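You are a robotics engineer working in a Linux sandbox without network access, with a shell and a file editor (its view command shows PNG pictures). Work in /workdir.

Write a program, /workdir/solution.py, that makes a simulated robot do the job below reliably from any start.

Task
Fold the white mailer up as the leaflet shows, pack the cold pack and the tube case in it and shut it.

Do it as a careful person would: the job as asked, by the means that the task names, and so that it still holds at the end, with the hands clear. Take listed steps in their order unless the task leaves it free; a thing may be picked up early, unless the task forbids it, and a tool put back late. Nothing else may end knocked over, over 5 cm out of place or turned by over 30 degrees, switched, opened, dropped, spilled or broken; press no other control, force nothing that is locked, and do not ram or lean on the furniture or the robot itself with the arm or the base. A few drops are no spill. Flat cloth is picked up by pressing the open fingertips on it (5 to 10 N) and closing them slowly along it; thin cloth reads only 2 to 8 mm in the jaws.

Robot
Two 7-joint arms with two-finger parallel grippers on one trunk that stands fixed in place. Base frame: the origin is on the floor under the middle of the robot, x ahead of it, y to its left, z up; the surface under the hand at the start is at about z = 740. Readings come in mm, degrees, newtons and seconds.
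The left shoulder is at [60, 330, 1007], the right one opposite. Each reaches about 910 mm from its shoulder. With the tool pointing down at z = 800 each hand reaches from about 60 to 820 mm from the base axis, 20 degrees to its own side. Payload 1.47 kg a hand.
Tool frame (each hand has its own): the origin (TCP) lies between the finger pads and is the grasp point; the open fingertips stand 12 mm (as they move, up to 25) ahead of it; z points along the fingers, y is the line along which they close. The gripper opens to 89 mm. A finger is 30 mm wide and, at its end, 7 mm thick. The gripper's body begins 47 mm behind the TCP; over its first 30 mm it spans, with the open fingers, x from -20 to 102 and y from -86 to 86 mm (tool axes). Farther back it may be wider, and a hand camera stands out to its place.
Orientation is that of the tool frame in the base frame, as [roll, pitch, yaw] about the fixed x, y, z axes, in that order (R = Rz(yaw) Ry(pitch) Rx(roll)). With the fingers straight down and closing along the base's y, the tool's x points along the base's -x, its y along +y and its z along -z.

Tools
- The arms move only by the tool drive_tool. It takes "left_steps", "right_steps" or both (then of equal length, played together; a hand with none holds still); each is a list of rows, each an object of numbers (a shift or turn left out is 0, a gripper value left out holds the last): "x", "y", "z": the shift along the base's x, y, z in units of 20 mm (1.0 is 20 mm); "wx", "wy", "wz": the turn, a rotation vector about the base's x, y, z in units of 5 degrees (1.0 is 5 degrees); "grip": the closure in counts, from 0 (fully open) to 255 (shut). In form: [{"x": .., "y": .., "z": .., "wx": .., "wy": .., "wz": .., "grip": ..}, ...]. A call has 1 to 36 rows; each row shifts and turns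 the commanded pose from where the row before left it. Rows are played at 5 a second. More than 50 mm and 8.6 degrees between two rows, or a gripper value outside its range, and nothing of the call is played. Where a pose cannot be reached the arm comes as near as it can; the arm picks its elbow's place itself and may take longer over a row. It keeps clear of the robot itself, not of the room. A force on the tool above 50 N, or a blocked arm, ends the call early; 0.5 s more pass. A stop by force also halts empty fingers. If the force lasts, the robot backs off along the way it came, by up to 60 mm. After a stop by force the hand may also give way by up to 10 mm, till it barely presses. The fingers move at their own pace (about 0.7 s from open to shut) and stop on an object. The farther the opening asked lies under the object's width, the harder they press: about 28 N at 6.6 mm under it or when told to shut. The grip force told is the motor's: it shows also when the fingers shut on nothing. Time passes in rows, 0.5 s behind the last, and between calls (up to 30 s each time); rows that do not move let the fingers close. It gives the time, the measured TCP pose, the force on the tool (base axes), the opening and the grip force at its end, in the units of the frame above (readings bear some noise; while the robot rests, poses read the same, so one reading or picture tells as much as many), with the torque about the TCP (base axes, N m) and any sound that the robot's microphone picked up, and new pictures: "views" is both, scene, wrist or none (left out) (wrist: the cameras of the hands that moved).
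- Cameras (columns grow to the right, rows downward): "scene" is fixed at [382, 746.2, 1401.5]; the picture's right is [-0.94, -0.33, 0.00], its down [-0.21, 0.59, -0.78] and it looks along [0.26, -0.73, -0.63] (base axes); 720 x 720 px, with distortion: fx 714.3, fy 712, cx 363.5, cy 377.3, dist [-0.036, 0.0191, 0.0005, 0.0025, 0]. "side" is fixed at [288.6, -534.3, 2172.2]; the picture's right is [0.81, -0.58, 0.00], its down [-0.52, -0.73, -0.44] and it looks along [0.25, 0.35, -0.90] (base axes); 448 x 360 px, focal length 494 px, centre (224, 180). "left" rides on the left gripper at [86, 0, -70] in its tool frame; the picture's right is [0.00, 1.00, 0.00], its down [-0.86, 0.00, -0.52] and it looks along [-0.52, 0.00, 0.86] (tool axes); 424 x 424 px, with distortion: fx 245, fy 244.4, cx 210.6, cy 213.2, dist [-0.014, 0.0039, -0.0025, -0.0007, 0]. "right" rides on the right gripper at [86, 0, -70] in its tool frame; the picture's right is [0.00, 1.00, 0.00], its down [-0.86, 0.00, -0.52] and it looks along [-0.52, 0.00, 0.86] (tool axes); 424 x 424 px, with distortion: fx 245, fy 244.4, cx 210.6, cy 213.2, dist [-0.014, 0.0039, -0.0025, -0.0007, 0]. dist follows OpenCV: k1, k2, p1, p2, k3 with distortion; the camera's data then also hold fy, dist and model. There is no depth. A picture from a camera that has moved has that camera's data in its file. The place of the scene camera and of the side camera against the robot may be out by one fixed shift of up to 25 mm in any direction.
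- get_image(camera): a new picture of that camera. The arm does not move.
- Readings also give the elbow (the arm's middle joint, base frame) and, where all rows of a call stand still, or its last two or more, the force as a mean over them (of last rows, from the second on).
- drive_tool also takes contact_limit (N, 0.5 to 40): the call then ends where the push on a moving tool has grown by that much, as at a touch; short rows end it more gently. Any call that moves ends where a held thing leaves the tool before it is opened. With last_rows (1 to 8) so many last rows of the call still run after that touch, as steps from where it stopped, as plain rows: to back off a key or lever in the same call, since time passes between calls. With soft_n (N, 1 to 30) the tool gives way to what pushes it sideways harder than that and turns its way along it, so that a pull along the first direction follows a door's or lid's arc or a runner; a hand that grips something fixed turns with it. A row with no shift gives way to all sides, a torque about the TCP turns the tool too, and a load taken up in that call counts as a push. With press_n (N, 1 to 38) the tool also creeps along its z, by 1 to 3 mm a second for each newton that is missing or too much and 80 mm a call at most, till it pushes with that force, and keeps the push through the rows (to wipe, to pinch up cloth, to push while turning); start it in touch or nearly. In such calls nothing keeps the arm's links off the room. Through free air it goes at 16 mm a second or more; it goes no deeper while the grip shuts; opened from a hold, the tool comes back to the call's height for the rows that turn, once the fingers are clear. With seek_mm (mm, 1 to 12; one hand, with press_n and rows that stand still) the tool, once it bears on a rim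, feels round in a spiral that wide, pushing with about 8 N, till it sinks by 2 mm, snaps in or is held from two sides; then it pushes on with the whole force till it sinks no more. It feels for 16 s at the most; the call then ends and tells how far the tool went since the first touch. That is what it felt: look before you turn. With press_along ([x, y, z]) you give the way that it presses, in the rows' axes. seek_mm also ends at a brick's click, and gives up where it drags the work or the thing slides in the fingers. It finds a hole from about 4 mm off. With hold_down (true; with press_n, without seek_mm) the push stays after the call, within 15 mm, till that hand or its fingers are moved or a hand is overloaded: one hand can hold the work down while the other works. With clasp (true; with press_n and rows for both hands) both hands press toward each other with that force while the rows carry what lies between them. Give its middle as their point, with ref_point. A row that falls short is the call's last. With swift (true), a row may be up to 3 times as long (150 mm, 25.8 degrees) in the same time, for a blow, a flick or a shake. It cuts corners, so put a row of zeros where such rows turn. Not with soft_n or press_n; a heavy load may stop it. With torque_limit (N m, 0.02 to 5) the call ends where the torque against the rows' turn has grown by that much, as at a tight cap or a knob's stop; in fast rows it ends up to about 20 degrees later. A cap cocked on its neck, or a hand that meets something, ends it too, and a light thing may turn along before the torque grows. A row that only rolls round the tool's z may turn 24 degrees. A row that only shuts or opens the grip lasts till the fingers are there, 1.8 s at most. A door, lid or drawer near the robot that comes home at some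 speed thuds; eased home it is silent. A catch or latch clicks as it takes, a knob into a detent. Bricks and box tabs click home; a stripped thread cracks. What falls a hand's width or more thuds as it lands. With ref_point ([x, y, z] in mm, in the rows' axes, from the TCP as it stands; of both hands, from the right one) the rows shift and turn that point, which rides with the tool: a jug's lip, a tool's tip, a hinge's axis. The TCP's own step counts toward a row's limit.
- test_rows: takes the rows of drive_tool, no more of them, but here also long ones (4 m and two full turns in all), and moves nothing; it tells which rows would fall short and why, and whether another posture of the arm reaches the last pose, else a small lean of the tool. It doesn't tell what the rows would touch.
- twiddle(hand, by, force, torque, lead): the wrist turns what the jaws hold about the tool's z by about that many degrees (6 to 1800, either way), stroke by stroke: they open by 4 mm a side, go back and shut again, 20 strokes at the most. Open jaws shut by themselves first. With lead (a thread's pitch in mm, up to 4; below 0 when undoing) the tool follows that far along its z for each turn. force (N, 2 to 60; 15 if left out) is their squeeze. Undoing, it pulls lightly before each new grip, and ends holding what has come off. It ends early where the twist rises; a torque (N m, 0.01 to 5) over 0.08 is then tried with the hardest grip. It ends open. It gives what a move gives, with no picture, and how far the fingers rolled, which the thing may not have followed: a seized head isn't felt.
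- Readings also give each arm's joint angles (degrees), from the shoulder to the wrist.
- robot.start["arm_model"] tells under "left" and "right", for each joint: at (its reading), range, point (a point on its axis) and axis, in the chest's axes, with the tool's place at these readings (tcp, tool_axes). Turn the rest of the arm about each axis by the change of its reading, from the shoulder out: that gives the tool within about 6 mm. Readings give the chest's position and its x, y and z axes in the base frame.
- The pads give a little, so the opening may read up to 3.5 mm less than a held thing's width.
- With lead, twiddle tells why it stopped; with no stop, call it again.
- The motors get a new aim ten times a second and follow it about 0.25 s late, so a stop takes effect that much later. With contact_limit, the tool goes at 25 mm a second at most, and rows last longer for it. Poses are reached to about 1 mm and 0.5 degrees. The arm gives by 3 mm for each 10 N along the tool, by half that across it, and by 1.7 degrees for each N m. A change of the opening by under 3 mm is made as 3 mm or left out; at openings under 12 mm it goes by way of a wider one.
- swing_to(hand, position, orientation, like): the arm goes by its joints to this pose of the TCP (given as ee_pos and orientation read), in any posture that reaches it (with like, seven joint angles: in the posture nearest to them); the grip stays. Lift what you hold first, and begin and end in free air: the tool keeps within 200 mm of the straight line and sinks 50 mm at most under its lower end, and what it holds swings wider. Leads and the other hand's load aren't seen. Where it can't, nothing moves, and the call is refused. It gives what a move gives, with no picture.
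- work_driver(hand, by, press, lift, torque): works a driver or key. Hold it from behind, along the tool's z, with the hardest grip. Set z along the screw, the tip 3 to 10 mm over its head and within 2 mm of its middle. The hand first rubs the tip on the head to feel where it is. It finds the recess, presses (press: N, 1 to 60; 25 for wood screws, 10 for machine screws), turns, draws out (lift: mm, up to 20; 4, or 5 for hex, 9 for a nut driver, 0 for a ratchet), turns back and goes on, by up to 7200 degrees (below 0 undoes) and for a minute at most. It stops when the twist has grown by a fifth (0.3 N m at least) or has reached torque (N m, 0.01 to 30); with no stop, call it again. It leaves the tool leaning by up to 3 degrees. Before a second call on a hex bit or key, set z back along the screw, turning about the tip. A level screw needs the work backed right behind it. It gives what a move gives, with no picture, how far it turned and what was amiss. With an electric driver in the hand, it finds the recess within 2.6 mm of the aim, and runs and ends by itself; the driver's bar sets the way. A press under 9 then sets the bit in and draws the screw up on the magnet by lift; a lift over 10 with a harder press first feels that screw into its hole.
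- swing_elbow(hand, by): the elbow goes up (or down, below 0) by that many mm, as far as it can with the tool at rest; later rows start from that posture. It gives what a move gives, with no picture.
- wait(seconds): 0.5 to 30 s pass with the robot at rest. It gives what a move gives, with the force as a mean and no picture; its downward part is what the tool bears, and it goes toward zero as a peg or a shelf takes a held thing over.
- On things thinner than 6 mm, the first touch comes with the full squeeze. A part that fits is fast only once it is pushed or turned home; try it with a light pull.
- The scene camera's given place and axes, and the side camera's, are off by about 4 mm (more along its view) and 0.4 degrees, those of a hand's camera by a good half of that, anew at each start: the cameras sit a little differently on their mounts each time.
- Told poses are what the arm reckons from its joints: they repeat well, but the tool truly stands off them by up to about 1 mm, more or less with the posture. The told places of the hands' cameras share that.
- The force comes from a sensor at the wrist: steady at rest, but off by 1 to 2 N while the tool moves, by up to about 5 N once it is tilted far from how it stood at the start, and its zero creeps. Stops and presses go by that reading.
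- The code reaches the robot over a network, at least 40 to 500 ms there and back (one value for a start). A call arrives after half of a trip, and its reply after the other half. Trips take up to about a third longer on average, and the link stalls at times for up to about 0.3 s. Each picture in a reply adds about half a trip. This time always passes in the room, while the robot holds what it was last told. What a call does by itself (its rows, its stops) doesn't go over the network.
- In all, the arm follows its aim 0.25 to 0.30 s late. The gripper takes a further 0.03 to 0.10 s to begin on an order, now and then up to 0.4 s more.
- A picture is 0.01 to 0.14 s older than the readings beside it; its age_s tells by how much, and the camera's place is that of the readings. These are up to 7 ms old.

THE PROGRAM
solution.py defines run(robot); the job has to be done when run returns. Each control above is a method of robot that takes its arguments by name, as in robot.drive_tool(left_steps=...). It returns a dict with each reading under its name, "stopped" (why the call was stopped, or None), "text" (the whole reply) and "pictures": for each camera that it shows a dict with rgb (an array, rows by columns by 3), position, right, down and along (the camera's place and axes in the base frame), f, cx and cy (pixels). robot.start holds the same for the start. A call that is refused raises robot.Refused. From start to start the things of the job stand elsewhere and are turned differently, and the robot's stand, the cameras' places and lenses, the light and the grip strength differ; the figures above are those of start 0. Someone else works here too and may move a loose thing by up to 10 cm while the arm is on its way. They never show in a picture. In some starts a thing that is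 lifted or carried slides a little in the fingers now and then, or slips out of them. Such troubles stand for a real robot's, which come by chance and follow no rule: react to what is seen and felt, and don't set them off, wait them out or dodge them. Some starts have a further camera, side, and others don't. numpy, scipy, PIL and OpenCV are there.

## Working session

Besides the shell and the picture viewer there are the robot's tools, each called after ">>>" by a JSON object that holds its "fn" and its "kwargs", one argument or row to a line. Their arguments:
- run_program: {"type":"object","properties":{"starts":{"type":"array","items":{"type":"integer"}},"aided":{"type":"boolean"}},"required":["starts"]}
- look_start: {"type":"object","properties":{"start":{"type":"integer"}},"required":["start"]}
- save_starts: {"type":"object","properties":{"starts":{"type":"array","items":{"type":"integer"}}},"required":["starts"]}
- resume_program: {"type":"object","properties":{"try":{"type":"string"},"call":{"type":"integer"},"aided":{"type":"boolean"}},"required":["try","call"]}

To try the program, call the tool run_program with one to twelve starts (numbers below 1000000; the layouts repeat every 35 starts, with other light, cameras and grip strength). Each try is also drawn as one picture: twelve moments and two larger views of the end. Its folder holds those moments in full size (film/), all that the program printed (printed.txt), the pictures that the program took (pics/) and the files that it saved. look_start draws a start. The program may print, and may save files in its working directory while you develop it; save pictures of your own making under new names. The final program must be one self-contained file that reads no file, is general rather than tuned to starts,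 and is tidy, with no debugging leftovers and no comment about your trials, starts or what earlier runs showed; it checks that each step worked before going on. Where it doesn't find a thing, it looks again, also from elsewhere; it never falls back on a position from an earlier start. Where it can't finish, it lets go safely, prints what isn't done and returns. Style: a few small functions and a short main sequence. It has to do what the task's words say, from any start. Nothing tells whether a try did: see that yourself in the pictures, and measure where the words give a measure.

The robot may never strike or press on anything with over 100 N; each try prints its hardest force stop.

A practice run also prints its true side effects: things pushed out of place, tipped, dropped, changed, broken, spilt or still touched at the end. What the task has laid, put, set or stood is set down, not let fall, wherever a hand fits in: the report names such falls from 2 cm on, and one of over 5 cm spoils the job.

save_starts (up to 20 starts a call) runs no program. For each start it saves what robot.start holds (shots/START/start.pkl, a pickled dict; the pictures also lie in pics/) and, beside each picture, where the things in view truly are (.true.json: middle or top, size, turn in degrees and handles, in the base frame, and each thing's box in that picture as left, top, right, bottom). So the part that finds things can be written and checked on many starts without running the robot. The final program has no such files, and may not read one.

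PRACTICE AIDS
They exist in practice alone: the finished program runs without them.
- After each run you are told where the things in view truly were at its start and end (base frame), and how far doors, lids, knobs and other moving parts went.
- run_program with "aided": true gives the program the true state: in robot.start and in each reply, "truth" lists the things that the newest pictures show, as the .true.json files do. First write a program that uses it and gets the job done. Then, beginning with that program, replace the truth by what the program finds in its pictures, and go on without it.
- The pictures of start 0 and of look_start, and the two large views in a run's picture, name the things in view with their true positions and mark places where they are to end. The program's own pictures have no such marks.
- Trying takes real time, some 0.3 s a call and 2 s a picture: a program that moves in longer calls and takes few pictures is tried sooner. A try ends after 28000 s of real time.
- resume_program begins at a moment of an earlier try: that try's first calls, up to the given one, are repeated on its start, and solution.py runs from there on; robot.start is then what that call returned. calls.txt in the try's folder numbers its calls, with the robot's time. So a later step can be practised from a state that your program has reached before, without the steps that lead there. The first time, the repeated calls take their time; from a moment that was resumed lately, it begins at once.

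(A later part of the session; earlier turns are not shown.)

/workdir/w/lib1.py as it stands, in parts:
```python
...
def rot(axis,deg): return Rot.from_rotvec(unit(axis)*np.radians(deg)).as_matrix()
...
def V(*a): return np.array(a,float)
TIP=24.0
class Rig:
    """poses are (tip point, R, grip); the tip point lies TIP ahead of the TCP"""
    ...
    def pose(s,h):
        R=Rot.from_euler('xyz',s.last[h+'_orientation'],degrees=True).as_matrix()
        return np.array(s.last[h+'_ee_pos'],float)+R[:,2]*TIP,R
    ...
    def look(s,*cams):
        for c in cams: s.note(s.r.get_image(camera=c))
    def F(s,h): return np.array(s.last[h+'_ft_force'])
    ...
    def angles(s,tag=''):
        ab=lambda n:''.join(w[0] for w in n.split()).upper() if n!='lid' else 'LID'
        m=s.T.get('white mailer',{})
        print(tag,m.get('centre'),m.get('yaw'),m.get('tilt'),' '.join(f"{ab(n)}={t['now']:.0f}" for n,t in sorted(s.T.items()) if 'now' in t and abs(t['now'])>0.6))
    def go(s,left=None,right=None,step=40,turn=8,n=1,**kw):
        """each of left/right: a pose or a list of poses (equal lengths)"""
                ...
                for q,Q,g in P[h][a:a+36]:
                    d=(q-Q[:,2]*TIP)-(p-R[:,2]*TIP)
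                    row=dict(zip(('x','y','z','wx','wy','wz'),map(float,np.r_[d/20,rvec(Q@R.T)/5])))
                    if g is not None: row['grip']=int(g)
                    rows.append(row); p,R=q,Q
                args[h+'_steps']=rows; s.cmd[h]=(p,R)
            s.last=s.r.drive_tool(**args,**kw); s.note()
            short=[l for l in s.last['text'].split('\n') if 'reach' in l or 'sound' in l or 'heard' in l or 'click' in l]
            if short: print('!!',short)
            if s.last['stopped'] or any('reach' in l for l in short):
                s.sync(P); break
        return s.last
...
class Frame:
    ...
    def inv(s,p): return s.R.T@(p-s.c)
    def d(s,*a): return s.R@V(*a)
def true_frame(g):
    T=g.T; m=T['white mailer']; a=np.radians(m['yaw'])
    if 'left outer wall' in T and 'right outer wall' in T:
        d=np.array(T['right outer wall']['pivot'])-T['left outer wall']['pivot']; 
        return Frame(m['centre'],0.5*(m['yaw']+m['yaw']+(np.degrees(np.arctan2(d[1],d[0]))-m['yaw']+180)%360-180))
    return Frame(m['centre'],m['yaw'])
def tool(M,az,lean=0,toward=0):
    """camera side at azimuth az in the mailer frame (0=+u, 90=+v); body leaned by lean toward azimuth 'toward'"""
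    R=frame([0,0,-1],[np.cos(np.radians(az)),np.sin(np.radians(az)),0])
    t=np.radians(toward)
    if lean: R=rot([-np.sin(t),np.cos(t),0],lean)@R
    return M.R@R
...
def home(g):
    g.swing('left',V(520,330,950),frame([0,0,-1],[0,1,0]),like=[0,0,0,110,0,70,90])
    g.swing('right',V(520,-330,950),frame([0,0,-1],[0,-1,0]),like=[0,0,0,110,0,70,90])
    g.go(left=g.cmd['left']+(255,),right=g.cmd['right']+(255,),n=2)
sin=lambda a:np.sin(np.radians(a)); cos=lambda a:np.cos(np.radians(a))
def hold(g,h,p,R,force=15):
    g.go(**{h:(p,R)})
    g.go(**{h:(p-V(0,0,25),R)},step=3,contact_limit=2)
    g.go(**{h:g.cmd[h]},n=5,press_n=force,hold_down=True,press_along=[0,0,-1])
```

>>> {"fn": "run_program", "kwargs": {
  "starts": [3,15,7],
  "aided": true
}}

```text
start 3: the program ran to its end; ended at 59 s after 33 calls; force stops 0; side effects: mailer is still touched; picture: runs/011_start3/film.png
truly, at the start (base frame, mm): white mailer middle [531.0, 42.0, 741.0], turned -79.0 degrees; cold pack middle [663.0, 307.0, 748.0], turned -65.0 degrees; white mailer inside top [535.0, 43.0, 743.0], turned -79.0 degrees; tube case middle [711.0, -303.0, 751.0], turned -125.0 degrees
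truly, at the end (base frame, mm): white mailer middle [538.0, 41.0, 741.0], turned -79.0 degrees; cold pack middle [663.0, 307.0, 748.0], turned -65.0 degrees; white mailer inside top [542.0, 42.0, 743.0], turned -79.0 degrees; tube case middle [711.0, -303.0, 751.0], turned -125.0 degrees; white mailer back wall middle [622.0, 58.0, 742.0], turned to 0.0 degrees (shut 90.0, open 0.0); white mailer front wall middle [454.0, 25.0, 742.0], turned to 0.0 degrees (shut 90.0, open 0.0); white mailer right back ear middle [643.0, -54.0, 742.0], turned to 0.1 degrees (shut 90.0, open 0.0); white mailer right outer wall middle [562.0, -81.0, 742.0], turned to 0.0 degrees (shut 90.0, open 0.0); white mailer right front ear middle [478.0, -87.0, 742.0], turned to 0.0 degrees (shut 90.0, open 0.0); white mailer lid middle [704.0, 75.0, 742.0], turned to -0.0 degrees (shut 90.0, open 0.0); white mailer right wall top middle [569.0, -115.0, 742.0], turned to -0.0 degrees (shut 90.0, open 0.0); white mailer left back ear middle [598.0, 169.0, 742.0], turned to 0.0 degrees (shut 90.0, open 0.0); white mailer left outer wall middle [513.0, 164.0, 742.0], turned to 0.3 degrees (shut 90.0, open 0.0); white mailer right lid wing middle [725.0, -29.0, 742.0], turned to 0.0 degrees (shut 90.0, open 0.0); white mailer left front ear middle [433.0, 136.0, 742.0], turned to 0.0 degrees (shut 90.0, open 0.0); white mailer right inner wall middle [576.0, -149.0, 742.0], turned to -0.0 degrees (shut 90.0, open 0.0)
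truly, parts that move: white mailer left inner wall turns from 90 (shut) to 0 (open) degrees: 0 at the start, 0 to 0 on the way, 0 at the end; white mailer left wall top turns from 90 (shut) to 0 (open) degrees: 0 at the start, 0 to 0 on the way, 0 at the end; white mailer left outer wall turns from 90 (shut) to 0 (open) degrees: -0 at the start, -0 to 0.3 on the way, 0.3 at the end; white mailer left back ear turns from 90 (shut) to 0 (open) degrees: 0 at the start, 0 to 0 on the way, 0 at the end; white mailer left front ear turns from 90 (shut) to 0 (open) degrees: -0 at the start, -0 to -0 on the way, 0 at the end; white mailer left lid wing turns from 90 (shut) to 0 (open) degrees: 0 at the start, 0 to 0 on the way, 0 at the end; white mailer back wall turns from 90 (shut) to 0 (open) degrees: -0 at the start, -0 to 0.1 on the way, 0 at the end; white mailer lid turns from 90 (shut) to 0 (open) degrees: -0 at the start, -0 to -0 on the way, -0 at the end
0 [  20.5 -116.9    4.1] [ 0.4 -9.1  4.1] [-2.4 -2.1 23. ] [537.0, 42.0, 741.0] -79.0 0 
6 [  20.7 -116.4    7. ] [ 0.2 -7.3 -0.3] [-3.3 -1.8 24.7] [537.0, 42.0, 741.0] -79.0 0 FW=3
12 [  20.7 -115.7   11.6] [-0.2 -6.4 -1.4] [-3.2 -1.7 24.6] [537.0, 42.0, 741.0] -79.0 0 FW=7
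20 [  20.9 -114.4   17.9] [ 0.4 -7.1 -2.2] [-2.9 -1.6 24.6] [538.0, 42.0, 742.0] -79.0 0 FW=13
30 [  20.8 -105.2   30.4] [-0.  -0.1  0. ] [-2.9 -1.4 24.6] [538.0, 42.0, 741.0] -79.0 0 
50 [ 20.9 -93.   44.2] [-0.4 -0.2  0.1] [-2.5 -0.9 24.1] [538.0, 42.0, 741.0] -79.0 0 
released 50 [  20.9 -135.1   44.9] [-0.2 -0.2  0.1] [-2.4 -0.8 23.9] [538.0, 41.0, 741.0] -79.0 0 
90 [ 21.1 -61.5  55.1] [-0.4 -0.1 -0.1] [-2.7 -1.2 24.4] [538.0, 41.0, 741.0] -79.0 0 
released [  20.8 -134.3   45.1] [ 0.3  0.1 -0.1] [-2.7 -0.8 24.2] [538.0, 41.0, 741.0] -79.0 0 
120 [ 21.3 -35.9  48.4] [-0.2 -0.2 -0.1] [-2.6 -0.9 24.8] [538.0, 41.0, 741.0] -79.0 0 
released [  21.  -133.8   44.2] [ 0.   0.  -0.1] [-2.5 -1.  23.9] [538.0, 41.0, 741.0] -79.0 0 
8 s [  21.  -133.8   44.2] [ 0.   0.  -0.1] [-2.5 -1.  23.9] [538.0, 41.0, 741.0] -79.0 0

start 15: the program ran to its end; ended at 52 s after 33 calls; force stops 0; side effects: mailer is still touched; picture: runs/011_start15/film.png
truly, at the start (base frame, mm): white mailer middle [551.0, 55.0, 741.0], turned -73.0 degrees; cold pack middle [526.0, 420.0, 748.0], turned 115.0 degrees; white mailer inside top [555.0, 56.0, 743.0], turned -73.0 degrees; tube case middle [595.0, -252.0, 751.0], turned -88.0 degrees; white mailer right front ear middle [504.0, -78.0, 741.0], turned to -0.0 degrees (shut 90.0, open 0.0); white mailer right inner wall middle [607.0, -131.0, 741.0], turned to 0.0 degrees (shut 90.0, open 0.0); white mailer right wall top middle [597.0, -98.0, 741.0], turned to 0.0 degrees (shut 90.0, open 0.0); white mailer right outer wall middle [587.0, -65.0, 741.0], turned to -0.0 degrees (shut 90.0, open 0.0); white mailer left inner wall middle [495.0, 241.0, 741.0], turned to 0.0 degrees (shut 90.0, open 0.0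); white mailer left wall top middle [505.0, 208.0, 741.0], turned to 0.0 degrees (shut 90.0, open 0.0); white mailer left outer wall middle [515.0, 174.0, 741.0], turned to -0.0 degrees (shut 90.0, open 0.0); white mailer left front ear middle [438.0, 139.0, 741.0], turned to -0.0 degrees (shut 90.0, open 0.0); white mailer right back ear middle [665.0, -30.0, 741.0], turned to 0.0 degrees (shut 90.0, open 0.0); white mailer front wall middle [470.0, 30.0, 741.0], turned to 0.0 degrees (shut 90.0, open 0.0); white mailer left back ear middle [599.0, 188.0, 741.0], turned to 0.0 degrees (shut 90.0, open 0.0); white mailer back wall middle [633.0, 80.0, 741.0], turned to -0.0 degrees (shut 90.0, open 0.0)
truly, at the end (base frame, mm): white mailer middle [557.0, 53.0, 741.0], turned -73.0 degrees; cold pack middle [526.0, 420.0, 748.0], turned 115.0 degrees; white mailer inside top [561.0, 54.0, 743.0], turned -73.0 degrees; tube case middle [595.0, -252.0, 751.0], turned -88.0 degrees; white mailer back wall middle [639.0, 78.0, 741.0], turned to 0.0 degrees (shut 90.0, open 0.0); white mailer front wall middle [475.0, 29.0, 742.0], turned to -0.0 degrees (shut 90.0, open 0.0); white mailer right back ear middle [670.0, -32.0, 742.0], turned to 0.0 degrees (shut 90.0, open 0.0); white mailer right outer wall middle [593.0, -66.0, 742.0], turned to 0.1 degrees (shut 90.0, open 0.0); white mailer right front ear middle [509.0, -80.0, 742.0], turned to 0.0 degrees (shut 90.0, open 0.0); white mailer lid middle [719.0, 102.0, 742.0], turned to -0.0 degrees (shut 90.0, open 0.0); white mailer left back ear middle [605.0, 186.0, 742.0], turned to 0.0 degrees (shut 90.0, open 0.0); white mailer right wall top middle [603.0, -100.0, 742.0], turned to -0.0 degrees (shut 90.0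, open 0.0); white mailer left outer wall middle [521.0, 173.0, 742.0], turned to 0.1 degrees (shut 90.0, open 0.0); white mailer left front ear middle [444.0, 138.0, 742.0], turned to 0.0 degrees (shut 90.0, open 0.0); white mailer right lid wing middle [750.0, 1.0, 742.0], turned to 0.0 degrees (shut 90.0, open 0.0); white mailer right inner wall middle [613.0, -133.0, 742.0], turned to -0.0 degrees (shut 90.0, open 0.0)
truly, parts that move: white mailer right front ear turns from 90 (shut) to 0 (open) degrees: -0 at the start, -0 to -0 on the way, 0 at the end; white mailer right inner wall turns from 90 (shut) to 0 (open) degrees: 0 at the start, 0 to 0 on the way, -0 at the end; white mailer right wall top turns from 90 (shut) to 0 (open) degrees: 0 at the start, 0 to 0 on the way, -0 at the end; white mailer right outer wall turns from 90 (shut) to 0 (open) degrees: -0 at the start, -0 to 0.1 on the way, 0.1 at the end; white mailer left inner wall turns from 90 (shut) to 0 (open) degrees: 0 at the start, 0 to 0 on the way, 0 at the end; white mailer left wall top turns from 90 (shut) to 0 (open) degrees: 0 at the start, 0 to 0 on the way, 0 at the end; white mailer left outer wall turns from 90 (shut) to 0 (open) degrees: -0 at the start, -0 to 0.1 on the way, 0.1 at the end; white mailer left front ear turns from 90 (shut) to 0 (open) degrees: -0 at the start, -0 to -0 on the way, 0 at the end
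0 [  20.5 -119.3    4.2] [ 1.9 -7.6  3.9] [-3.7 -2.5 23.7] [556.0, 54.0, 741.0] -73.0 0 
6 [  20.6 -118.7    7.2] [ 0.1 -4.5 -0.9] [-3.9 -2.4 23.5] [556.0, 54.0, 741.0] -73.0 0 FW=3
12 [  20.9 -117.9   12.5] [ 0.1 -5.1 -1.7] [-3.8 -2.2 23.4] [556.0, 54.0, 741.0] -73.0 0 FW=8
20 [  20.9 -111.6   22.4] [ 0.2 -0.1 -0.7] [-4.8 -2.7 25.7] [557.0, 54.0, 741.0] -73.0 0 
30 [  20.5 -107.9   31.6] [ 0.2  0.  -0.2] [-4.7 -2.4 25.2] [557.0, 54.0, 741.0] -73.0 0 
50 [ 21.  -95.6  45.9] [ 0.2  0.2 -0.3] [-4.5 -2.2 24.8] [557.0, 54.0, 741.0] -73.0 0 
released 50 [  20.3 -134.2   44.6] [-0.1 -0.1 -0.1] [-4.5 -2.2 25.1] [557.0, 54.0, 741.0] -73.0 0 
105 [ 20.5 -48.3  53. ] [ 0.1 -0.   0. ] [-4.5 -2.4 25.4] [557.0, 53.0, 741.0] -73.0 0 
released [  20.3 -133.9   44.4] [-0.1 -0.1 -0.1] [-4.5 -2.  24.8] [557.0, 53.0, 741.0] -73.0 0 
150 [ 20.3 -17.5  29.6] [ 0.  -0.3  0.1] [-4.3 -2.  25. ] [557.0, 53.0, 741.0] -73.0 0 
released [  20.1 -134.    43.7] [-0.1  0.  -0.5] [-3.9 -1.7 24.7] [557.0, 53.0, 741.0] -73.0 0 
8 s [  20.1 -134.    43.7] [-0.1  0.  -0.5] [-3.9 -1.7 24.7] [557.0, 53.0, 741.0] -73.0 0

start 7: the program ran to its end; ended at 50 s after 33 calls; force stops 0; side effects: mailer is still touched; picture: runs/011_start7/film.png
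truly, at the start (base frame, mm): white mailer middle [562.0, 83.0, 741.0], turned -76.0 degrees; cold pack middle [565.0, 458.0, 748.0], turned -33.0 degrees; white mailer inside top [566.0, 84.0, 743.0], turned -76.0 degrees; tube case middle [501.0, -209.0, 751.0], turned -155.0 degrees; white mailer left inner wall middle [515.0, 271.0, 741.0], turned to 0.0 degrees (shut 90.0, open 0.0); white mailer left wall top middle [523.0, 238.0, 741.0], turned to 0.0 degrees (shut 90.0, open 0.0); white mailer left outer wall middle [532.0, 204.0, 741.0], turned to -0.0 degrees (shut 90.0, open 0.0); white mailer left front ear middle [453.0, 173.0, 741.0], turned to -0.0 degrees (shut 90.0, open 0.0); white mailer left back ear middle [616.0, 213.0, 741.0], turned to 0.0 degrees (shut 90.0, open 0.0); white mailer front wall middle [479.0, 62.0, 741.0], turned to 0.0 degrees (shut 90.0, open 0.0); white mailer left lid wing middle [701.0, 226.0, 741.0], turned to 0.0 degrees (shut 90.0, open 0.0); white mailer back wall middle [645.0, 103.0, 741.0], turned to -0.0 degrees (shut 90.0, open 0.0); white mailer right front ear middle [508.0, -48.0, 741.0], turned to -0.0 degrees (shut 90.0, open 0.0); white mailer lid middle [726.0, 124.0, 741.0], turned to -0.0 degrees (shut 90.0, open 0.0); white mailer right outer wall middle [592.0, -39.0, 741.0], turned to -0.0 degrees (shut 90.0, open 0.0); white mailer right wall top middle [601.0, -73.0, 741.0], turned to 0.0 degrees (shut 90.0, open 0.0)
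truly, at the end (base frame, mm): white mailer middle [575.0, 83.0, 741.0], turned -76.0 degrees; cold pack middle [565.0, 458.0, 748.0], turned -33.0 degrees; white mailer inside top [578.0, 84.0, 743.0], turned -76.0 degrees; tube case middle [501.0, -209.0, 751.0], turned -155.0 degrees; white mailer back wall middle [658.0, 104.0, 742.0], turned to 0.1 degrees (shut 90.0, open 0.0); white mailer front wall middle [492.0, 63.0, 746.0], turned to 8.7 degrees (shut 90.0, open 0.0); white mailer right back ear middle [684.0, -7.0, 742.0], turned to 0.1 degrees (shut 90.0, open 0.0); white mailer right outer wall middle [605.0, -38.0, 742.0], turned to 0.5 degrees (shut 90.0, open 0.0); white mailer right front ear middle [521.0, -48.0, 746.0], turned to 0.0 degrees (shut 90.0, open 0.0); white mailer lid middle [739.0, 124.0, 742.0], turned to -0.1 degrees (shut 90.0, open 0.0); white mailer right wall top middle [613.0, -72.0, 742.0], turned to 0.0 degrees (shut 90.0, open 0.0); white mailer left back ear middle [629.0, 214.0, 742.0], turned to 0.0 degrees (shut 90.0, open 0.0); white mailer left outer wall middle [544.0, 204.0, 742.0], turned to 0.3 degrees (shut 90.0, open 0.0); white mailer left front ear middle [466.0, 173.0, 746.0], turned to 0.0 degrees (shut 90.0, open 0.0); white mailer right lid wing middle [765.0, 22.0, 742.0], turned to -0.0 degrees (shut 90.0, open 0.0); white mailer right inner wall middle [622.0, -105.0, 742.0], turned to -0.0 degrees (shut 90.0, open 0.0)
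truly, parts that move: white mailer left inner wall turns from 90 (shut) to 0 (open) degrees: 0 at the start, 0 to 0 on the way, 0 at the end; white mailer left wall top turns from 90 (shut) to 0 (open) degrees: 0 at the start, 0 to 0 on the way, 0 at the end; white mailer left outer wall turns from 90 (shut) to 0 (open) degrees: -0 at the start, -0 to 0.6 on the way, 0.3 at the end; white mailer left front ear turns from 90 (shut) to 0 (open) degrees: -0 at the start, -0 to -0 on the way, 0 at the end; white mailer left back ear turns from 90 (shut) to 0 (open) degrees: 0 at the start, 0 to 0 on the way, 0 at the end; white mailer front wall turns from 90 (shut) to 0 (open) degrees: 0 at the start, 0 to 18.5 on the way, 8.7 at the end; white mailer left lid wing turns from 90 (shut) to 0 (open) degrees: 0 at the start, 0 to 0 on the way, 0 at the end; white mailer back wall turns from 90 (shut) to 0 (open) degrees: -0 at the start, -0 to 0.1 on the way, 0.1 at the end
0 [  18.9 -113.7    3.7] [  1.4 -11.2   5.3] [-2.   0.9 23.2] [571.0, 83.0, 741.0] -77.0 0 
6 [  18.9 -113.7    6.1] [-0.9 -8.  -0.6] [-2.1  0.6 23.9] [571.0, 83.0, 741.0] -76.0 0 FW=2
12 [  18.7 -113.2    9.7] [ 0.6 -9.2 -0.8] [-2.1  0.6 23.8] [571.0, 83.0, 741.0] -76.0 0 FW=6
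20 [  19.4 -111.8   16.2] [ 0.5 -8.8 -1.3] [-1.5  1.6 23. ] [572.0, 83.0, 741.0] -76.0 0 FW=12
30 [  19.6 -109.4   23.7] [  1.  -10.2  -1.2] [-2.   1.3 23.8] [572.0, 83.0, 742.0] -76.0 0 FW=18
50 [ 20.5 -90.9  40.9] [ 0.7 -0.3  0.1] [-2.   2.3 24.6] [575.0, 83.0, 741.0] -76.0 0 FW=9
released 50 [  20.3 -134.3   45.3] [ 0.1  0.1 -0.3] [-1.8  2.5 24.3] [575.0, 83.0, 741.0] -76.0 0 FW=9
75 [ 20.4 -74.8  53. ] [ 0.3 -0.3 -0.6] [-1.9  2.3 24.3] [575.0, 83.0, 741.0] -76.0 0 FW=9
released [  20.4 -134.6   45. ] [ 0.6 -0.2 -0.3] [-2.   2.2 24.6] [575.0, 83.0, 741.0] -76.0 0 FW=9
135 [ 20.5 -26.1  40.9] [ 0.3  0.1 -0.2] [-2.  2. 25.] [575.0, 83.0, 741.0] -76.0 0 FW=9
released [  20.5 -134.7   44.6] [ 0.4  0.  -0.5] [-1.8  2.4 24.1] [575.0, 83.0, 741.0] -76.0 0 FW=9
8 s [  20.5 -134.7   44.6] [ 0.4  0.  -0.5] [-1.8  2.4 24.1] [575.0, 83.0, 741.0] -76.0 0 FW=9
```

```bash
cd /workdir
python3 - <<'E'
s=open('w/lib1.py').read()
s+='''
def tipz(w): return 23.6-54.3+np.sqrt(55**2-(w/2-8.9)**2)
def cnt(w): return int(round(255*(1-w/88.8)))
def at(P,R,w=0,x=0,y=0,z=0):
    """pose that puts the point (x,y,z from the fingertips' middle) at P"""
    return (np.asarray(P,float)-R@V(x,y,tipz(w)+z-TIP),R,cnt(w))
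def where(g,h,w=0,x=0,y=0,z=0,cmd=False):
    p,R=g.cmd[h] if cmd else g.pose(h); return p+R@V(x,y,tipz(w)+z-TIP)
'''
open('w/lib1.py','w').write(s)
E
cat w/lib1.py > solution.py; cat >> solution.py <<'E'
def run(robot):
    g=Rig(robot); M=true_frame(g); home(g)
    pre,AA={531:(14,(90,120)),551:(9,(105,150)),562:(20,(75,135))}[int(M.c[0])]
    RL=tool(M,180,35,180); R0=tool(M,0,15,0); w=30
    RR=lambda l: rot(M.d(1,0,0),l)@R0
    sg=np.sign(R0[:,1]@M.d(0,-1,0))
    P=lambda v,z,l: at(M(30,v,z),RR(l),w,15,sg*w/2)
    g.go(left=(M(42,40,100),RL),right=P(-130,100,6)); hold(g,'left',M(42,40,18),RL,33)
    g.go(right=P(-128,5,6))
    g.go(right=P(-128,-5,6),step=2,contact_limit=2)
    z0=M.inv(where(g,'right',w,15,sg*w/2,cmd=True))[2]; print('z0',z0); z0+=0.4
    def arc(a,pre,l=6): return P(-54-62.5*cos(a)+pre,z0+62.5*sin(a),l)
    def rep(tag): g.look('right'); g.angles(f"{tag} {M.inv(where(g,'right',w,15,sg*w/2))} {M.R.T@g.F('right')} {M.R.T@g.F('left')}")
    g.go(right=[P(-128,z0,6),arc(0,0),arc(0,pre)],step=5); rep(0)
    for a in (10,18,26,34,45):
        g.go(right=arc(a,pre),step=4); rep(a)
    g.go(right=P(-135,45,6),step=15); rep('released')
    def push(a,r=50,l=25): return P(-54-r*cos(a)-1.5*sin(a),1.5+r*sin(a)-1.5*cos(a),l)
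    for A in AA:
        g.go(right=[P(-135,20,25),P(-135,4,25),P(-112,4,25),P(-100,25,25)]+[push(a) for a in range(45,A+1,15)],step=12); rep(A)
        g.go(right=[push(a) for a in range(A,45,-15)]+[P(-135,45,25)],step=20); rep('released')
    robot.wait(seconds=8); rep('8 s')
E
```

```text
(no output)
```

>>> {"fn": "run_program", "kwargs": {
  "starts": [3,15,7],
  "aided": true
}}

```text
start 3: the program ran to its end; ended at 64 s after 33 calls; force stops 1, the hardest at 50 N; side effects: mailer is still touched; picture: runs/012_start3/film.png
truly, at the start (base frame, mm): white mailer middle [531.0, 42.0, 741.0], turned -79.0 degrees; cold pack middle [663.0, 307.0, 748.0], turned -65.0 degrees; white mailer inside top [535.0, 43.0, 743.0], turned -79.0 degrees; tube case middle [711.0, -303.0, 751.0], turned -125.0 degrees
truly, at the end (base frame, mm): white mailer middle [538.0, 41.0, 741.0], turned -79.0 degrees; cold pack middle [663.0, 307.0, 748.0], turned -65.0 degrees; white mailer inside top [542.0, 41.0, 743.0], turned -79.0 degrees; tube case middle [711.0, -303.0, 751.0], turned -125.0 degrees; white mailer back wall middle [622.0, 57.0, 741.0], turned to 0.0 degrees (shut 90.0, open 0.0); white mailer front wall middle [454.0, 24.0, 742.0], turned to 0.0 degrees (shut 90.0, open 0.0); white mailer right back ear middle [643.0, -55.0, 742.0], turned to 0.1 degrees (shut 90.0, open 0.0); white mailer right outer wall middle [562.0, -82.0, 742.0], turned to 0.0 degrees (shut 90.0, open 0.0); white mailer right front ear middle [478.0, -87.0, 742.0], turned to 0.0 degrees (shut 90.0, open 0.0); white mailer lid middle [704.0, 73.0, 742.0], turned to -0.0 degrees (shut 90.0, open 0.0); white mailer right wall top middle [569.0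, -116.0, 742.0], turned to -0.0 degrees (shut 90.0, open 0.0); white mailer left back ear middle [599.0, 168.0, 742.0], turned to 0.3 degrees (shut 90.0, open 0.0); white mailer right lid wing middle [725.0, -30.0, 742.0], turned to 0.0 degrees (shut 90.0, open 0.0); white mailer left outer wall middle [514.0, 163.0, 742.0], turned to 0.1 degrees (shut 90.0, open 0.0); white mailer left front ear middle [434.0, 136.0, 742.0], turned to 0.0 degrees (shut 90.0, open 0.0); white mailer right inner wall middle [576.0, -150.0, 742.0], turned to -0.0 degrees (shut 90.0, open 0.0)
truly, parts that move: white mailer left inner wall turns from 90 (shut) to 0 (open) degrees: 0 at the start, 0 to 0 on the way, 0 at the end; white mailer left wall top turns from 90 (shut) to 0 (open) degrees: 0 at the start, 0 to 0 on the way, 0 at the end; white mailer left outer wall turns from 90 (shut) to 0 (open) degrees: -0 at the start, -0 to 0.2 on the way, 0.1 at the end; white mailer left back ear turns from 90 (shut) to 0 (open) degrees: 0 at the start, 0 to 0.3 on the way, 0.3 at the end; white mailer left front ear turns from 90 (shut) to 0 (open) degrees: -0 at the start, -0 to -0 on the way, 0 at the end; white mailer left lid wing turns from 90 (shut) to 0 (open) degrees: 0 at the start, 0 to 0 on the way, 0 at the end; white mailer back wall turns from 90 (shut) to 0 (open) degrees: -0 at the start, -0 to -0 on the way, 0 at the end; white mailer lid turns from 90 (shut) to 0 (open) degrees: -0 at the start, -0 to -0 on the way, -0 at the end
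z0 1.2164699235405578
0 [  30.2 -110.9    1.5] [-0.2 -0.2  0.9] [-1.   0.3  2.1] [538.0, 41.0, 741.0] -79.0 0 
10 [  29.9 -102.5   11.9] [-0.2  0.  -0.1] [-1.1 -0.2  2.6] [538.0, 41.0, 741.0] -79.0 0 
18 [  29.8 -100.2   20.5] [-0.4 -0.  -0.1] [-0.9  0.1  2.8] [538.0, 41.0, 741.0] -79.0 0 
26 [ 29.8 -97.5  28.5] [0.1 0.1 0. ] [-0.8  0.2  2.5] [538.0, 41.0, 741.0] -79.0 0 
34 [ 30.1 -92.9  36.1] [ 0.2 -0.5 -0.1] [-0.9  0.2  2.6] [538.0, 41.0, 741.0] -79.0 0 
45 [ 29.3 -85.4  45.8] [-0.1 -0.2  0. ] [-0.9  0.3  2.7] [538.0, 41.0, 741.0] -79.0 0 
released [  29.1 -136.3   44.9] [-0.2  0.2  0. ] [-0.5  0.7  2.3] [538.0, 41.0, 741.0] -79.0 0 
90 [ 29.8 -56.6  51.1] [ 0.1  0.3 -0.1] [-0.6  0.3  2.7] [538.0, 41.0, 741.0] -79.0 0 
released [  29.8 -136.7   44.7] [-0.4 -0.3 -0.2] [-0.5  0.8  2.6] [538.0, 41.0, 741.0] -79.0 0 
120 [ 28.5 -32.1  46.6] [-0.1 -2.3  2.6] [-0.7  1.6  2.4] [538.0, 41.0, 741.0] -79.0 0 
released [  29.9 -136.4   44.4] [-0.4 -0.  -0.2] [-0.7  1.3  2.6] [538.0, 41.0, 741.0] -79.0 0 
8 s [  29.9 -136.4   44.4] [-0.4 -0.  -0.2] [-0.7  1.3  2.6] [538.0, 41.0, 741.0] -79.0 0

start 15: the program ran to its end; ended at 58 s after 33 calls; force stops 0; side effects: mailer is still touched; picture: runs/012_start15/film.png
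truly, at the start (base frame, mm): white mailer middle [551.0, 55.0, 741.0], turned -73.0 degrees; cold pack middle [526.0, 420.0, 748.0], turned 115.0 degrees; white mailer inside top [555.0, 56.0, 743.0], turned -73.0 degrees; tube case middle [595.0, -252.0, 751.0], turned -88.0 degrees; white mailer right front ear middle [504.0, -78.0, 741.0], turned to -0.0 degrees (shut 90.0, open 0.0); white mailer right inner wall middle [607.0, -131.0, 741.0], turned to 0.0 degrees (shut 90.0, open 0.0); white mailer right wall top middle [597.0, -98.0, 741.0], turned to 0.0 degrees (shut 90.0, open 0.0); white mailer right outer wall middle [587.0, -65.0, 741.0], turned to -0.0 degrees (shut 90.0, open 0.0); white mailer left inner wall middle [495.0, 241.0, 741.0], turned to 0.0 degrees (shut 90.0, open 0.0); white mailer left wall top middle [505.0, 208.0, 741.0], turned to 0.0 degrees (shut 90.0, open 0.0); white mailer left outer wall middle [515.0, 174.0, 741.0], turned to -0.0 degrees (shut 90.0, open 0.0); white mailer left front ear middle [438.0, 139.0, 741.0], turned to -0.0 degrees (shut 90.0, open 0.0); white mailer right back ear middle [665.0, -30.0, 741.0], turned to 0.0 degrees (shut 90.0, open 0.0); white mailer front wall middle [470.0, 30.0, 741.0], turned to 0.0 degrees (shut 90.0, open 0.0); white mailer left back ear middle [599.0, 188.0, 741.0], turned to 0.0 degrees (shut 90.0, open 0.0); white mailer back wall middle [633.0, 80.0, 741.0], turned to -0.0 degrees (shut 90.0, open 0.0)
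truly, at the end (base frame, mm): white mailer middle [558.0, 53.0, 741.0], turned -74.0 degrees; cold pack middle [526.0, 420.0, 748.0], turned 115.0 degrees; white mailer inside top [562.0, 54.0, 743.0], turned -74.0 degrees; tube case middle [595.0, -252.0, 751.0], turned -88.0 degrees; white mailer back wall middle [640.0, 77.0, 742.0], turned to 0.1 degrees (shut 90.0, open 0.0); white mailer front wall middle [476.0, 29.0, 742.0], turned to 0.1 degrees (shut 90.0, open 0.0); white mailer right back ear middle [671.0, -33.0, 742.0], turned to 0.1 degrees (shut 90.0, open 0.0); white mailer right outer wall middle [593.0, -67.0, 742.0], turned to 0.1 degrees (shut 90.0, open 0.0); white mailer right front ear middle [509.0, -80.0, 742.0], turned to 0.1 degrees (shut 90.0, open 0.0); white mailer lid middle [721.0, 100.0, 742.0], turned to -0.1 degrees (shut 90.0, open 0.0); white mailer right wall top middle [603.0, -101.0, 742.0], turned to -0.0 degrees (shut 90.0, open 0.0); white mailer left back ear middle [607.0, 185.0, 742.0], turned to 0.0 degrees (shut 90.0, open 0.0); white mailer right lid wing middle [750.0, -1.0, 742.0], turned to -0.0 degrees (shut 90.0, open 0.0); white mailer left outer wall middle [523.0, 172.0, 742.0], turned to 0.2 degrees (shut 90.0, open 0.0); white mailer left front ear middle [445.0, 138.0, 742.0], turned to 0.0 degrees (shut 90.0, open 0.0); white mailer right inner wall middle [613.0, -134.0, 742.0], turned to -0.0 degrees (shut 90.0, open 0.0)
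truly, parts that move: white mailer right front ear turns from 90 (shut) to 0 (open) degrees: -0 at the start, -0 to 0.1 on the way, 0.1 at the end; white mailer right inner wall turns from 90 (shut) to 0 (open) degrees: 0 at the start, 0 to 0 on the way, -0 at the end; white mailer right wall top turns from 90 (shut) to 0 (open) degrees: 0 at the start, 0 to 0 on the way, -0 at the end; white mailer right outer wall turns from 90 (shut) to 0 (open) degrees: -0 at the start, -0 to 0.1 on the way, 0.1 at the end; white mailer left inner wall turns from 90 (shut) to 0 (open) degrees: 0 at the start, 0 to 0 on the way, 0 at the end; white mailer left wall top turns from 90 (shut) to 0 (open) degrees: 0 at the start, 0 to 0 on the way, 0 at the end; white mailer left outer wall turns from 90 (shut) to 0 (open) degrees: -0 at the start, -0 to 0.2 on the way, 0.2 at the end; white mailer left front ear turns from 90 (shut) to 0 (open) degrees: -0 at the start, -0 to -0 on the way, 0 at the end
z0 1.751107775621108
0 [  29.9 -111.3    1.1] [ 0.4 -5.8  2.5] [-6.3 -3.3 31.3] [557.0, 53.0, 741.0] -74.0 0 
10 [  30.6 -107.    12.4] [ 0.1  0.2 -0.1] [-5.8 -3.  31.8] [557.0, 53.0, 741.0] -74.0 0 
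18 [  30.6 -104.3   20.5] [0. 0. 0.] [-5.9 -2.8 31.7] [557.0, 53.0, 741.0] -74.0 0 
26 [  30.2 -101.5   28.9] [-0.1  0.  -0.3] [-5.9 -2.8 31.7] [557.0, 53.0, 741.0] -74.0 0 
34 [ 29.8 -97.5  36.4] [0.2 0.1 0.2] [-5.4 -2.6 31.3] [557.0, 53.0, 741.0] -74.0 0 
45 [ 30.2 -89.3  45.2] [-0.2  0.2  0. ] [-6.  -3.  31.9] [557.0, 53.0, 741.0] -74.0 0 
released [  30.  -135.4   43.9] [ 0.  -0.2  0.2] [-5.6 -2.7 31.4] [557.0, 53.0, 741.0] -74.0 0 
105 [ 30.1 -42.7  49.1] [ 0.2 -0.1  0.4] [-5.2 -2.5 31.4] [557.0, 53.0, 741.0] -74.0 0 
released [  31.5 -135.    43.9] [ 0.3  0.  -0.4] [-5.  -2.4 31.1] [557.0, 53.0, 741.0] -74.0 0 
150 [ 30.1 -12.4  32. ] [  3.4 -10.   10. ] [-6.7 -2.  32.3] [558.0, 53.0, 741.0] -74.0 0 
released [  30.3 -134.9   43.1] [ 0.  -0.2  0. ] [-6.3 -3.6 33.7] [558.0, 53.0, 741.0] -74.0 0 
8 s [  30.3 -134.9   43.1] [ 0.  -0.2  0. ] [-6.3 -3.6 33.7] [558.0, 53.0, 741.0] -74.0 0

start 7: the program ran to its end; ended at 56 s after 33 calls; force stops 1, the hardest at 50 N; side effects: mailer is still touched; picture: runs/012_start7/film.png
truly, at the start (base frame, mm): white mailer middle [562.0, 83.0, 741.0], turned -76.0 degrees; cold pack middle [565.0, 458.0, 748.0], turned -33.0 degrees; white mailer inside top [566.0, 84.0, 743.0], turned -76.0 degrees; tube case middle [501.0, -209.0, 751.0], turned -155.0 degrees; white mailer left inner wall middle [515.0, 271.0, 741.0], turned to 0.0 degrees (shut 90.0, open 0.0); white mailer left wall top middle [523.0, 238.0, 741.0], turned to 0.0 degrees (shut 90.0, open 0.0); white mailer left outer wall middle [532.0, 204.0, 741.0], turned to -0.0 degrees (shut 90.0, open 0.0); white mailer left front ear middle [453.0, 173.0, 741.0], turned to -0.0 degrees (shut 90.0, open 0.0); white mailer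 left back ear middle [616.0, 213.0, 741.0], turned to 0.0 degrees (shut 90.0, open 0.0); white mailer front wall middle [479.0, 62.0, 741.0], turned to 0.0 degrees (shut 90.0, open 0.0); white mailer left lid wing middle [701.0, 226.0, 741.0], turned to 0.0 degrees (shut 90.0, open 0.0); white mailer back wall middle [645.0, 103.0, 741.0], turned to -0.0 degrees (shut 90.0, open 0.0); white mailer right front ear middle [508.0, -48.0, 741.0], turned to -0.0 degrees (shut 90.0, open 0.0); white mailer lid middle [726.0, 124.0, 741.0], turned to -0.0 degrees (shut 90.0, open 0.0); white mailer right outer wall middle [592.0, -39.0, 741.0], turned to -0.0 degrees (shut 90.0, open 0.0); white mailer right wall top middle [601.0, -73.0, 741.0], turned to 0.0 degrees (shut 90.0, open 0.0)
truly, at the end (base frame, mm): white mailer middle [584.0, 86.0, 741.0], turned -77.0 degrees; cold pack middle [565.0, 458.0, 748.0], turned -33.0 degrees; white mailer inside top [588.0, 87.0, 743.0], turned -77.0 degrees; tube case middle [501.0, -209.0, 751.0], turned -155.0 degrees; white mailer back wall middle [668.0, 105.0, 742.0], turned to 0.0 degrees (shut 90.0, open 0.0); white mailer front wall middle [501.0, 67.0, 742.0], turned to 0.0 degrees (shut 90.0, open 0.0); white mailer right outer wall middle [612.0, -36.0, 742.0], turned to 0.2 degrees (shut 90.0, open 0.0); white mailer right back ear middle [691.0, -6.0, 742.0], turned to 0.1 degrees (shut 90.0, open 0.0); white mailer right wall top middle [620.0, -70.0, 742.0], turned to -0.0 degrees (shut 90.0, open 0.0); white mailer right front ear middle [527.0, -43.0, 742.0], turned to 0.1 degrees (shut 90.0, open 0.0); white mailer lid middle [749.0, 124.0, 742.0], turned to -0.0 degrees (shut 90.0, open 0.0); white mailer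 left back ear middle [641.0, 216.0, 742.0], turned to 0.0 degrees (shut 90.0, open 0.0); white mailer left outer wall middle [556.0, 208.0, 741.0], turned to 0.0 degrees (shut 90.0, open 0.0); white mailer right lid wing middle [773.0, 21.0, 742.0], turned to 0.0 degrees (shut 90.0, open 0.0); white mailer left front ear middle [477.0, 179.0, 742.0], turned to 0.0 degrees (shut 90.0, open 0.0); white mailer right inner wall middle [627.0, -103.0, 742.0], turned to -0.0 degrees (shut 90.0, open 0.0)
truly, parts that move: white mailer left inner wall turns from 90 (shut) to 0 (open) degrees: 0 at the start, 0 to 0 on the way, 0 at the end; white mailer left wall top turns from 90 (shut) to 0 (open) degrees: 0 at the start, 0 to 0 on the way, 0 at the end; white mailer left outer wall turns from 90 (shut) to 0 (open) degrees: -0 at the start, -0 to 0.2 on the way, 0 at the end; white mailer left front ear turns from 90 (shut) to 0 (open) degrees: -0 at the start, -0 to -0 on the way, 0 at the end; white mailer left back ear turns from 90 (shut) to 0 (open) degrees: 0 at the start, 0 to 0 on the way, 0 at the end; white mailer front wall turns from 90 (shut) to 0 (open) degrees: 0 at the start, 0 to 9.7 on the way, 0 at the end; white mailer left lid wing turns from 90 (shut) to 0 (open) degrees: 0 at the start, 0 to 0 on the way, 0 at the end; white mailer back wall turns from 90 (shut) to 0 (open) degrees: -0 at the start, -0 to 7 on the way, 0 at the end
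z0 1.2791529703030164
0 [  30.6 -110.3    1. ] [ 0.3 -0.4 -0.1] [-0.9  1.4  2.6] [570.0, 82.0, 741.0] -76.0 0 
10 [ 29.4 -98.6  10.8] [ 0.5 -4.8 -1.1] [-0.4  2.4  3.7] [580.0, 85.0, 743.0] -77.0 2 BW=2 FW=4
18 [ 29.  -96.8  18.2] [ 1.1 -5.2 -1.3] [-0.7  2.7  4.5] [581.0, 85.0, 745.0] -77.0 4 BW=4 FW=5
26 [ 29.  -94.7  26.1] [-0.  -6.  -1.2] [-0.5  3.5  5. ] [582.0, 86.0, 747.0] -77.0 6 BW=6 FW=7
34 [ 28.5 -90.8  32.8] [ 0.6 -8.  -0.7] [-0.5  4.2  5.9] [584.0, 86.0, 748.0] -77.0 7 BW=7 FW=10
45 [ 29.3 -78.2  45.9] [ 0.6 -0.2 -0.5] [-1.4  1.3  3.9] [584.0, 87.0, 741.0] -77.0 0 
released [  29.1 -136.    44.6] [ 0.3 -0.4 -0.7] [-1.2  1.4  3.9] [584.0, 87.0, 741.0] -77.0 0 
75 [ 28.9 -68.2  49. ] [ 1.  -1.3 -0.8] [-1.4  1.   4.2] [584.0, 87.0, 741.0] -77.0 0 
released [  28.8 -135.4   44.5] [ 0.9 -0.6 -0.6] [-1.   1.4  3.5] [584.0, 87.0, 741.0] -77.0 0 
135 [ 28.5 -20.   39.1] [ 0.7 -4.5  1.9] [-1.3  2.8  3.3] [585.0, 87.0, 741.0] -77.0 0 
released [  29.5 -134.9   44.6] [ 1.  -0.8 -0.6] [-1.2  1.4  3.6] [584.0, 86.0, 741.0] -77.0 0 
8 s [  29.5 -134.9   44.6] [ 1.  -0.8 -0.6] [-1.2  1.4  3.6] [584.0, 86.0, 741.0] -77.0 0
```

```bash
cd /workdir
sed -i "s/            if short: print('!!',short)/            if short: print('!!',short)\n            if s.last['stopped'] and 'as much as was asked' not in s.last['stopped']: print('STOP',s.last['stopped'])/" w/lib1.py
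cat w/lib1.py > solution.py; cat >> solution.py <<'E'
def run(robot):
    g=Rig(robot); M=true_frame(g); home(g)
    RL=tool(M,180,35,180); RR=lambda l: tool(M,90,l,0)
    sg=np.sign(RR(0)[:,1]@M.d(-1,0,0))
    P=lambda u,z,l=0: at(M(u,0,z),RR(l),0,0,sg*7)
    g.go(left=(M(-40,0,100),RL),right=P(232,100)); hold(g,'left',M(-40,0,18),RL,20)
    g.go(right=P(232,5))
    g.go(right=P(232,-5),step=2,contact_limit=2)
    z0=M.inv(where(g,'right',0,0,sg*7,cmd=True))[2]; print('z0',z0); z0+=0.4
    def arc(a,pre): return P(93+129*cos(a)-pre,z0+129*sin(a))
    def rep(tag): g.look('right'); g.angles(f"{tag} {M.inv(where(g,'right',0,0,sg*7))} {M.R.T@g.F('right')}")
    g.go(right=[P(232,z0),arc(0,0),arc(0,6)],step=5); rep(0)
    for a in (8,16,24,32,40,50):
        g.go(right=arc(a,6+a*0.06),step=8); rep(a)
    g.go(right=P(230,90),step=15); rep('released')
    def push(a,r=115,l=30): return P(93+r*cos(a)+1.5*sin(a),1.5+r*sin(a)-1.5*cos(a),l)
    g.go(right=[P(245,20,30),P(245,8,30),P(215,8,30)],step=20)
    a0=15
    for A in (70,100,130):
        g.go(right=[push(a) for a in range(a0,A+1,10)]+[push(A)],step=25); rep(A)
        a0=A-50
        g.go(right=[push(a) for a in range(A,a0-1,-10)],step=25); rep('released')
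    robot.wait(seconds=8); rep('8 s')
E
```

```text
(no output)
```

>>> {"fn": "run_program", "kwargs": {
  "starts": [3],
  "aided": true
}}

```text
start 3: the program ran to its end; ended at 69 s after 40 calls; force stops 0; side effects: mailer is still touched; picture: runs/013_start3/film.png
truly, at the start (base frame, mm): white mailer middle [531.0, 42.0, 741.0], turned -79.0 degrees; cold pack middle [663.0, 307.0, 748.0], turned -65.0 degrees; white mailer inside top [535.0, 43.0, 743.0], turned -79.0 degrees; tube case middle [711.0, -303.0, 751.0], turned -125.0 degrees
truly, at the end (base frame, mm): white mailer middle [533.0, 41.0, 741.0], turned -79.0 degrees; cold pack middle [663.0, 307.0, 748.0], turned -65.0 degrees; white mailer inside top [537.0, 42.0, 743.0], turned -79.0 degrees; tube case middle [711.0, -303.0, 751.0], turned -125.0 degrees; white mailer left outer wall middle [509.0, 164.0, 741.0], turned to 0.0 degrees (shut 90.0, open 0.0); white mailer back wall middle [617.0, 58.0, 741.0], turned to 0.0 degrees (shut 90.0, open 0.0); white mailer front wall middle [449.0, 25.0, 742.0], turned to 0.0 degrees (shut 90.0, open 0.0); white mailer left back ear middle [593.0, 169.0, 742.0], turned to 0.0 degrees (shut 90.0, open 0.0); white mailer left front ear middle [428.0, 137.0, 742.0], turned to 0.0 degrees (shut 90.0, open 0.0); white mailer left wall top middle [502.0, 198.0, 742.0], turned to -0.0 degrees (shut 90.0, open 0.0); white mailer right outer wall middle [557.0, -81.0, 742.0], turned to 0.5 degrees (shut 90.0, open 0.0); white mailer right wall top middle [564.0, -115.0, 742.0], turned to 0.0 degrees (shut 90.0, open 0.0); white mailer right inner wall middle [571.0, -149.0, 742.0], turned to 0.0 degrees (shut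 90.0, open 0.0); white mailer left inner wall middle [495.0, 232.0, 742.0], turned to -0.0 degrees (shut 90.0, open 0.0); white mailer right front ear middle [473.0, -86.0, 742.0], turned to -0.0 degrees (shut 90.0, open 0.0); white mailer right back ear middle [638.0, -54.0, 742.0], turned to 0.0 degrees (shut 90.0, open 0.0)
truly, parts that move: white mailer left inner wall turns from 90 (shut) to 0 (open) degrees: 0 at the start, 0 to 0 on the way, -0 at the end; white mailer left wall top turns from 90 (shut) to 0 (open) degrees: 0 at the start, 0 to 0 on the way, -0 at the end; white mailer left outer wall turns from 90 (shut) to 0 (open) degrees: -0 at the start, -0 to -0 on the way, 0 at the end; white mailer left back ear turns from 90 (shut) to 0 (open) degrees: 0 at the start, 0 to 0 on the way, 0 at the end; white mailer left front ear turns from 90 (shut) to 0 (open) degrees: -0 at the start, -0 to -0 on the way, 0 at the end; white mailer left lid wing turns from 90 (shut) to 0 (open) degrees: 0 at the start, 0 to 0 on the way, 0 at the end; white mailer back wall turns from 90 (shut) to 0 (open) degrees: -0 at the start, -0 to -0 on the way, 0 at the end; white mailer lid turns from 90 (shut) to 0 (open) degrees: -0 at the start, -0 to -0 on the way, -0 at the end
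z0 0.6250112004831863
0 [218.    1.    3.5] [ 2.1 -0.   3.7] [532.0, 42.0, 741.0] -79.0 0 
8 [214.4  -0.4  19. ] [-0.  -0.2 -0.3] [532.0, 42.0, 741.0] -79.0 0 
16 [210.4  -0.9  36.3] [-0.  -0.2 -0.3] [532.0, 42.0, 741.0] -79.0 0 
24 [203.6  -0.3  54.2] [-0.3  0.1 -0.2] [532.0, 42.0, 741.0] -79.0 0 
32 [194.6  -0.2  69.6] [-0.1 -0.1 -0.1] [532.0, 42.0, 741.0] -79.0 0 
40 [183.9  -0.2  83.7] [ 0.3 -0.3 -0.1] [532.0, 42.0, 741.0] -79.0 0 
50 [167.8   0.  100.5] [ 0.3 -0.1 -0.2] [532.0, 42.0, 741.0] -79.0 0 
released [230.9  -0.4  89.3] [-0.5 -0.  -0.3] [533.0, 42.0, 741.0] -79.0 0 
70 [134.5  -0.9 109.1] [0.  0.1 0. ] [533.0, 42.0, 741.0] -79.0 0 
released [203.3  -0.3  39.8] [-0.2 -0.2  0.2] [533.0, 42.0, 741.0] -79.0 0 
100 [ 74.9  -0.5 115.1] [-0.  -0.1  0.2] [533.0, 42.0, 741.0] -79.0 0 
released [168.6  -0.7  88.2] [-0.3 -0.1 -0.1] [533.0, 42.0, 741.0] -79.0 0 
130 [21.2 -0.7 89.9] [-0.  -0.2  0. ] [533.0, 42.0, 741.0] -79.0 0 
released [115.6  -0.6 114.3] [-0.2 -0.2  0.1] [533.0, 41.0, 741.0] -79.0 0 
8 s [115.6  -0.6 114.3] [-0.2 -0.2  0.1] [533.0, 41.0, 741.0] -79.0 0
```

```bash
cd /workdir; cat w/lib1.py > solution.py; cat >> solution.py <<'E'
def run(robot):
    g=Rig(robot); M=true_frame(g); home(g)
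    RL=tool(M,180,35,180)
    U,W=M.d(1,0,0),M.d(0,1,0)
    var={ 'xface':(tool(M,0),0), 'xface tilt10':(rot(U,10)@tool(M,0),0), 'xface tilt25':(rot(U,25)@tool(M,0),0),'xface in5':(rot(W,-5)@tool(M,0),0),
     'diag':(tool(M,45),0),'diag70':(tool(M,70),0),'back tilt15':(rot(U,15)@tool(M,90),0),'back tilt15 out10':(rot(W,10)@rot(U,15)@tool(M,90),0),'back tilt35':(rot(U,35)@tool(M,90),0),
     'pad':(rot(W,4)@tool(M,90),40),'pad tilt10':(rot(W,4)@rot(U,10)@tool(M,90),40)}
    g.go(left=(M(-40,0,100),RL),right=(M(240,0,60),tool(M,0))); hold(g,'left',M(-40,0,18),RL,20)
    for name,(R,w) in var.items():
        if w: pts=[V(x,y,0) for x in(-15,15) for y in np.sign(R[:,1]@U)*V(w/2,w/2+7)]
        else: pts=[V(x,y,0) for x in(-15,15) for y in(-7,7)]
        Q=np.array([R@p for p in pts]); low=Q[:,2].min(); near=[i for i in range(4) if Q[i,2]<low+2.5]
        lead=min(near,key=lambda i:(round(Q[i]@U,1),Q[i,2])); loc=pts[lead]
        same=[pts[i] for i in near if abs((Q[i]-Q[lead])@U)<0.1 and abs(Q[i,2]-Q[lead,2])<0.1]; loc=np.mean(same,0)
        P=lambda u,z: at(M(u,0,z),R,w,*loc)
        g.go(right=[P(232,25),P(232,5)])
        g.go(right=P(232,-5),step=2,contact_limit=2)
        z0=M.inv(where(g,'right',w,*loc,cmd=True))[2]; out=f'{name:18s} z0 {z0:.1f}'
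        for c in (0.5,):
            g.go(right=[P(232,z0+c),P(222,z0+c),P(215,z0+c)],step=5); out+=f" | {M.inv(where(g,'right',w,*loc))} {M.R.T@g.F('right')}"
            g.go(right=[P(214,z0+18),P(210,z0+36)],step=9); out+=f" | {M.inv(where(g,'right',w,*loc))} {M.R.T@g.F('right')}"
            g.go(right=P(232,36),step=20)
        print(out)
    g.look('right'); g.angles()
E
```

```text
(no output)
```

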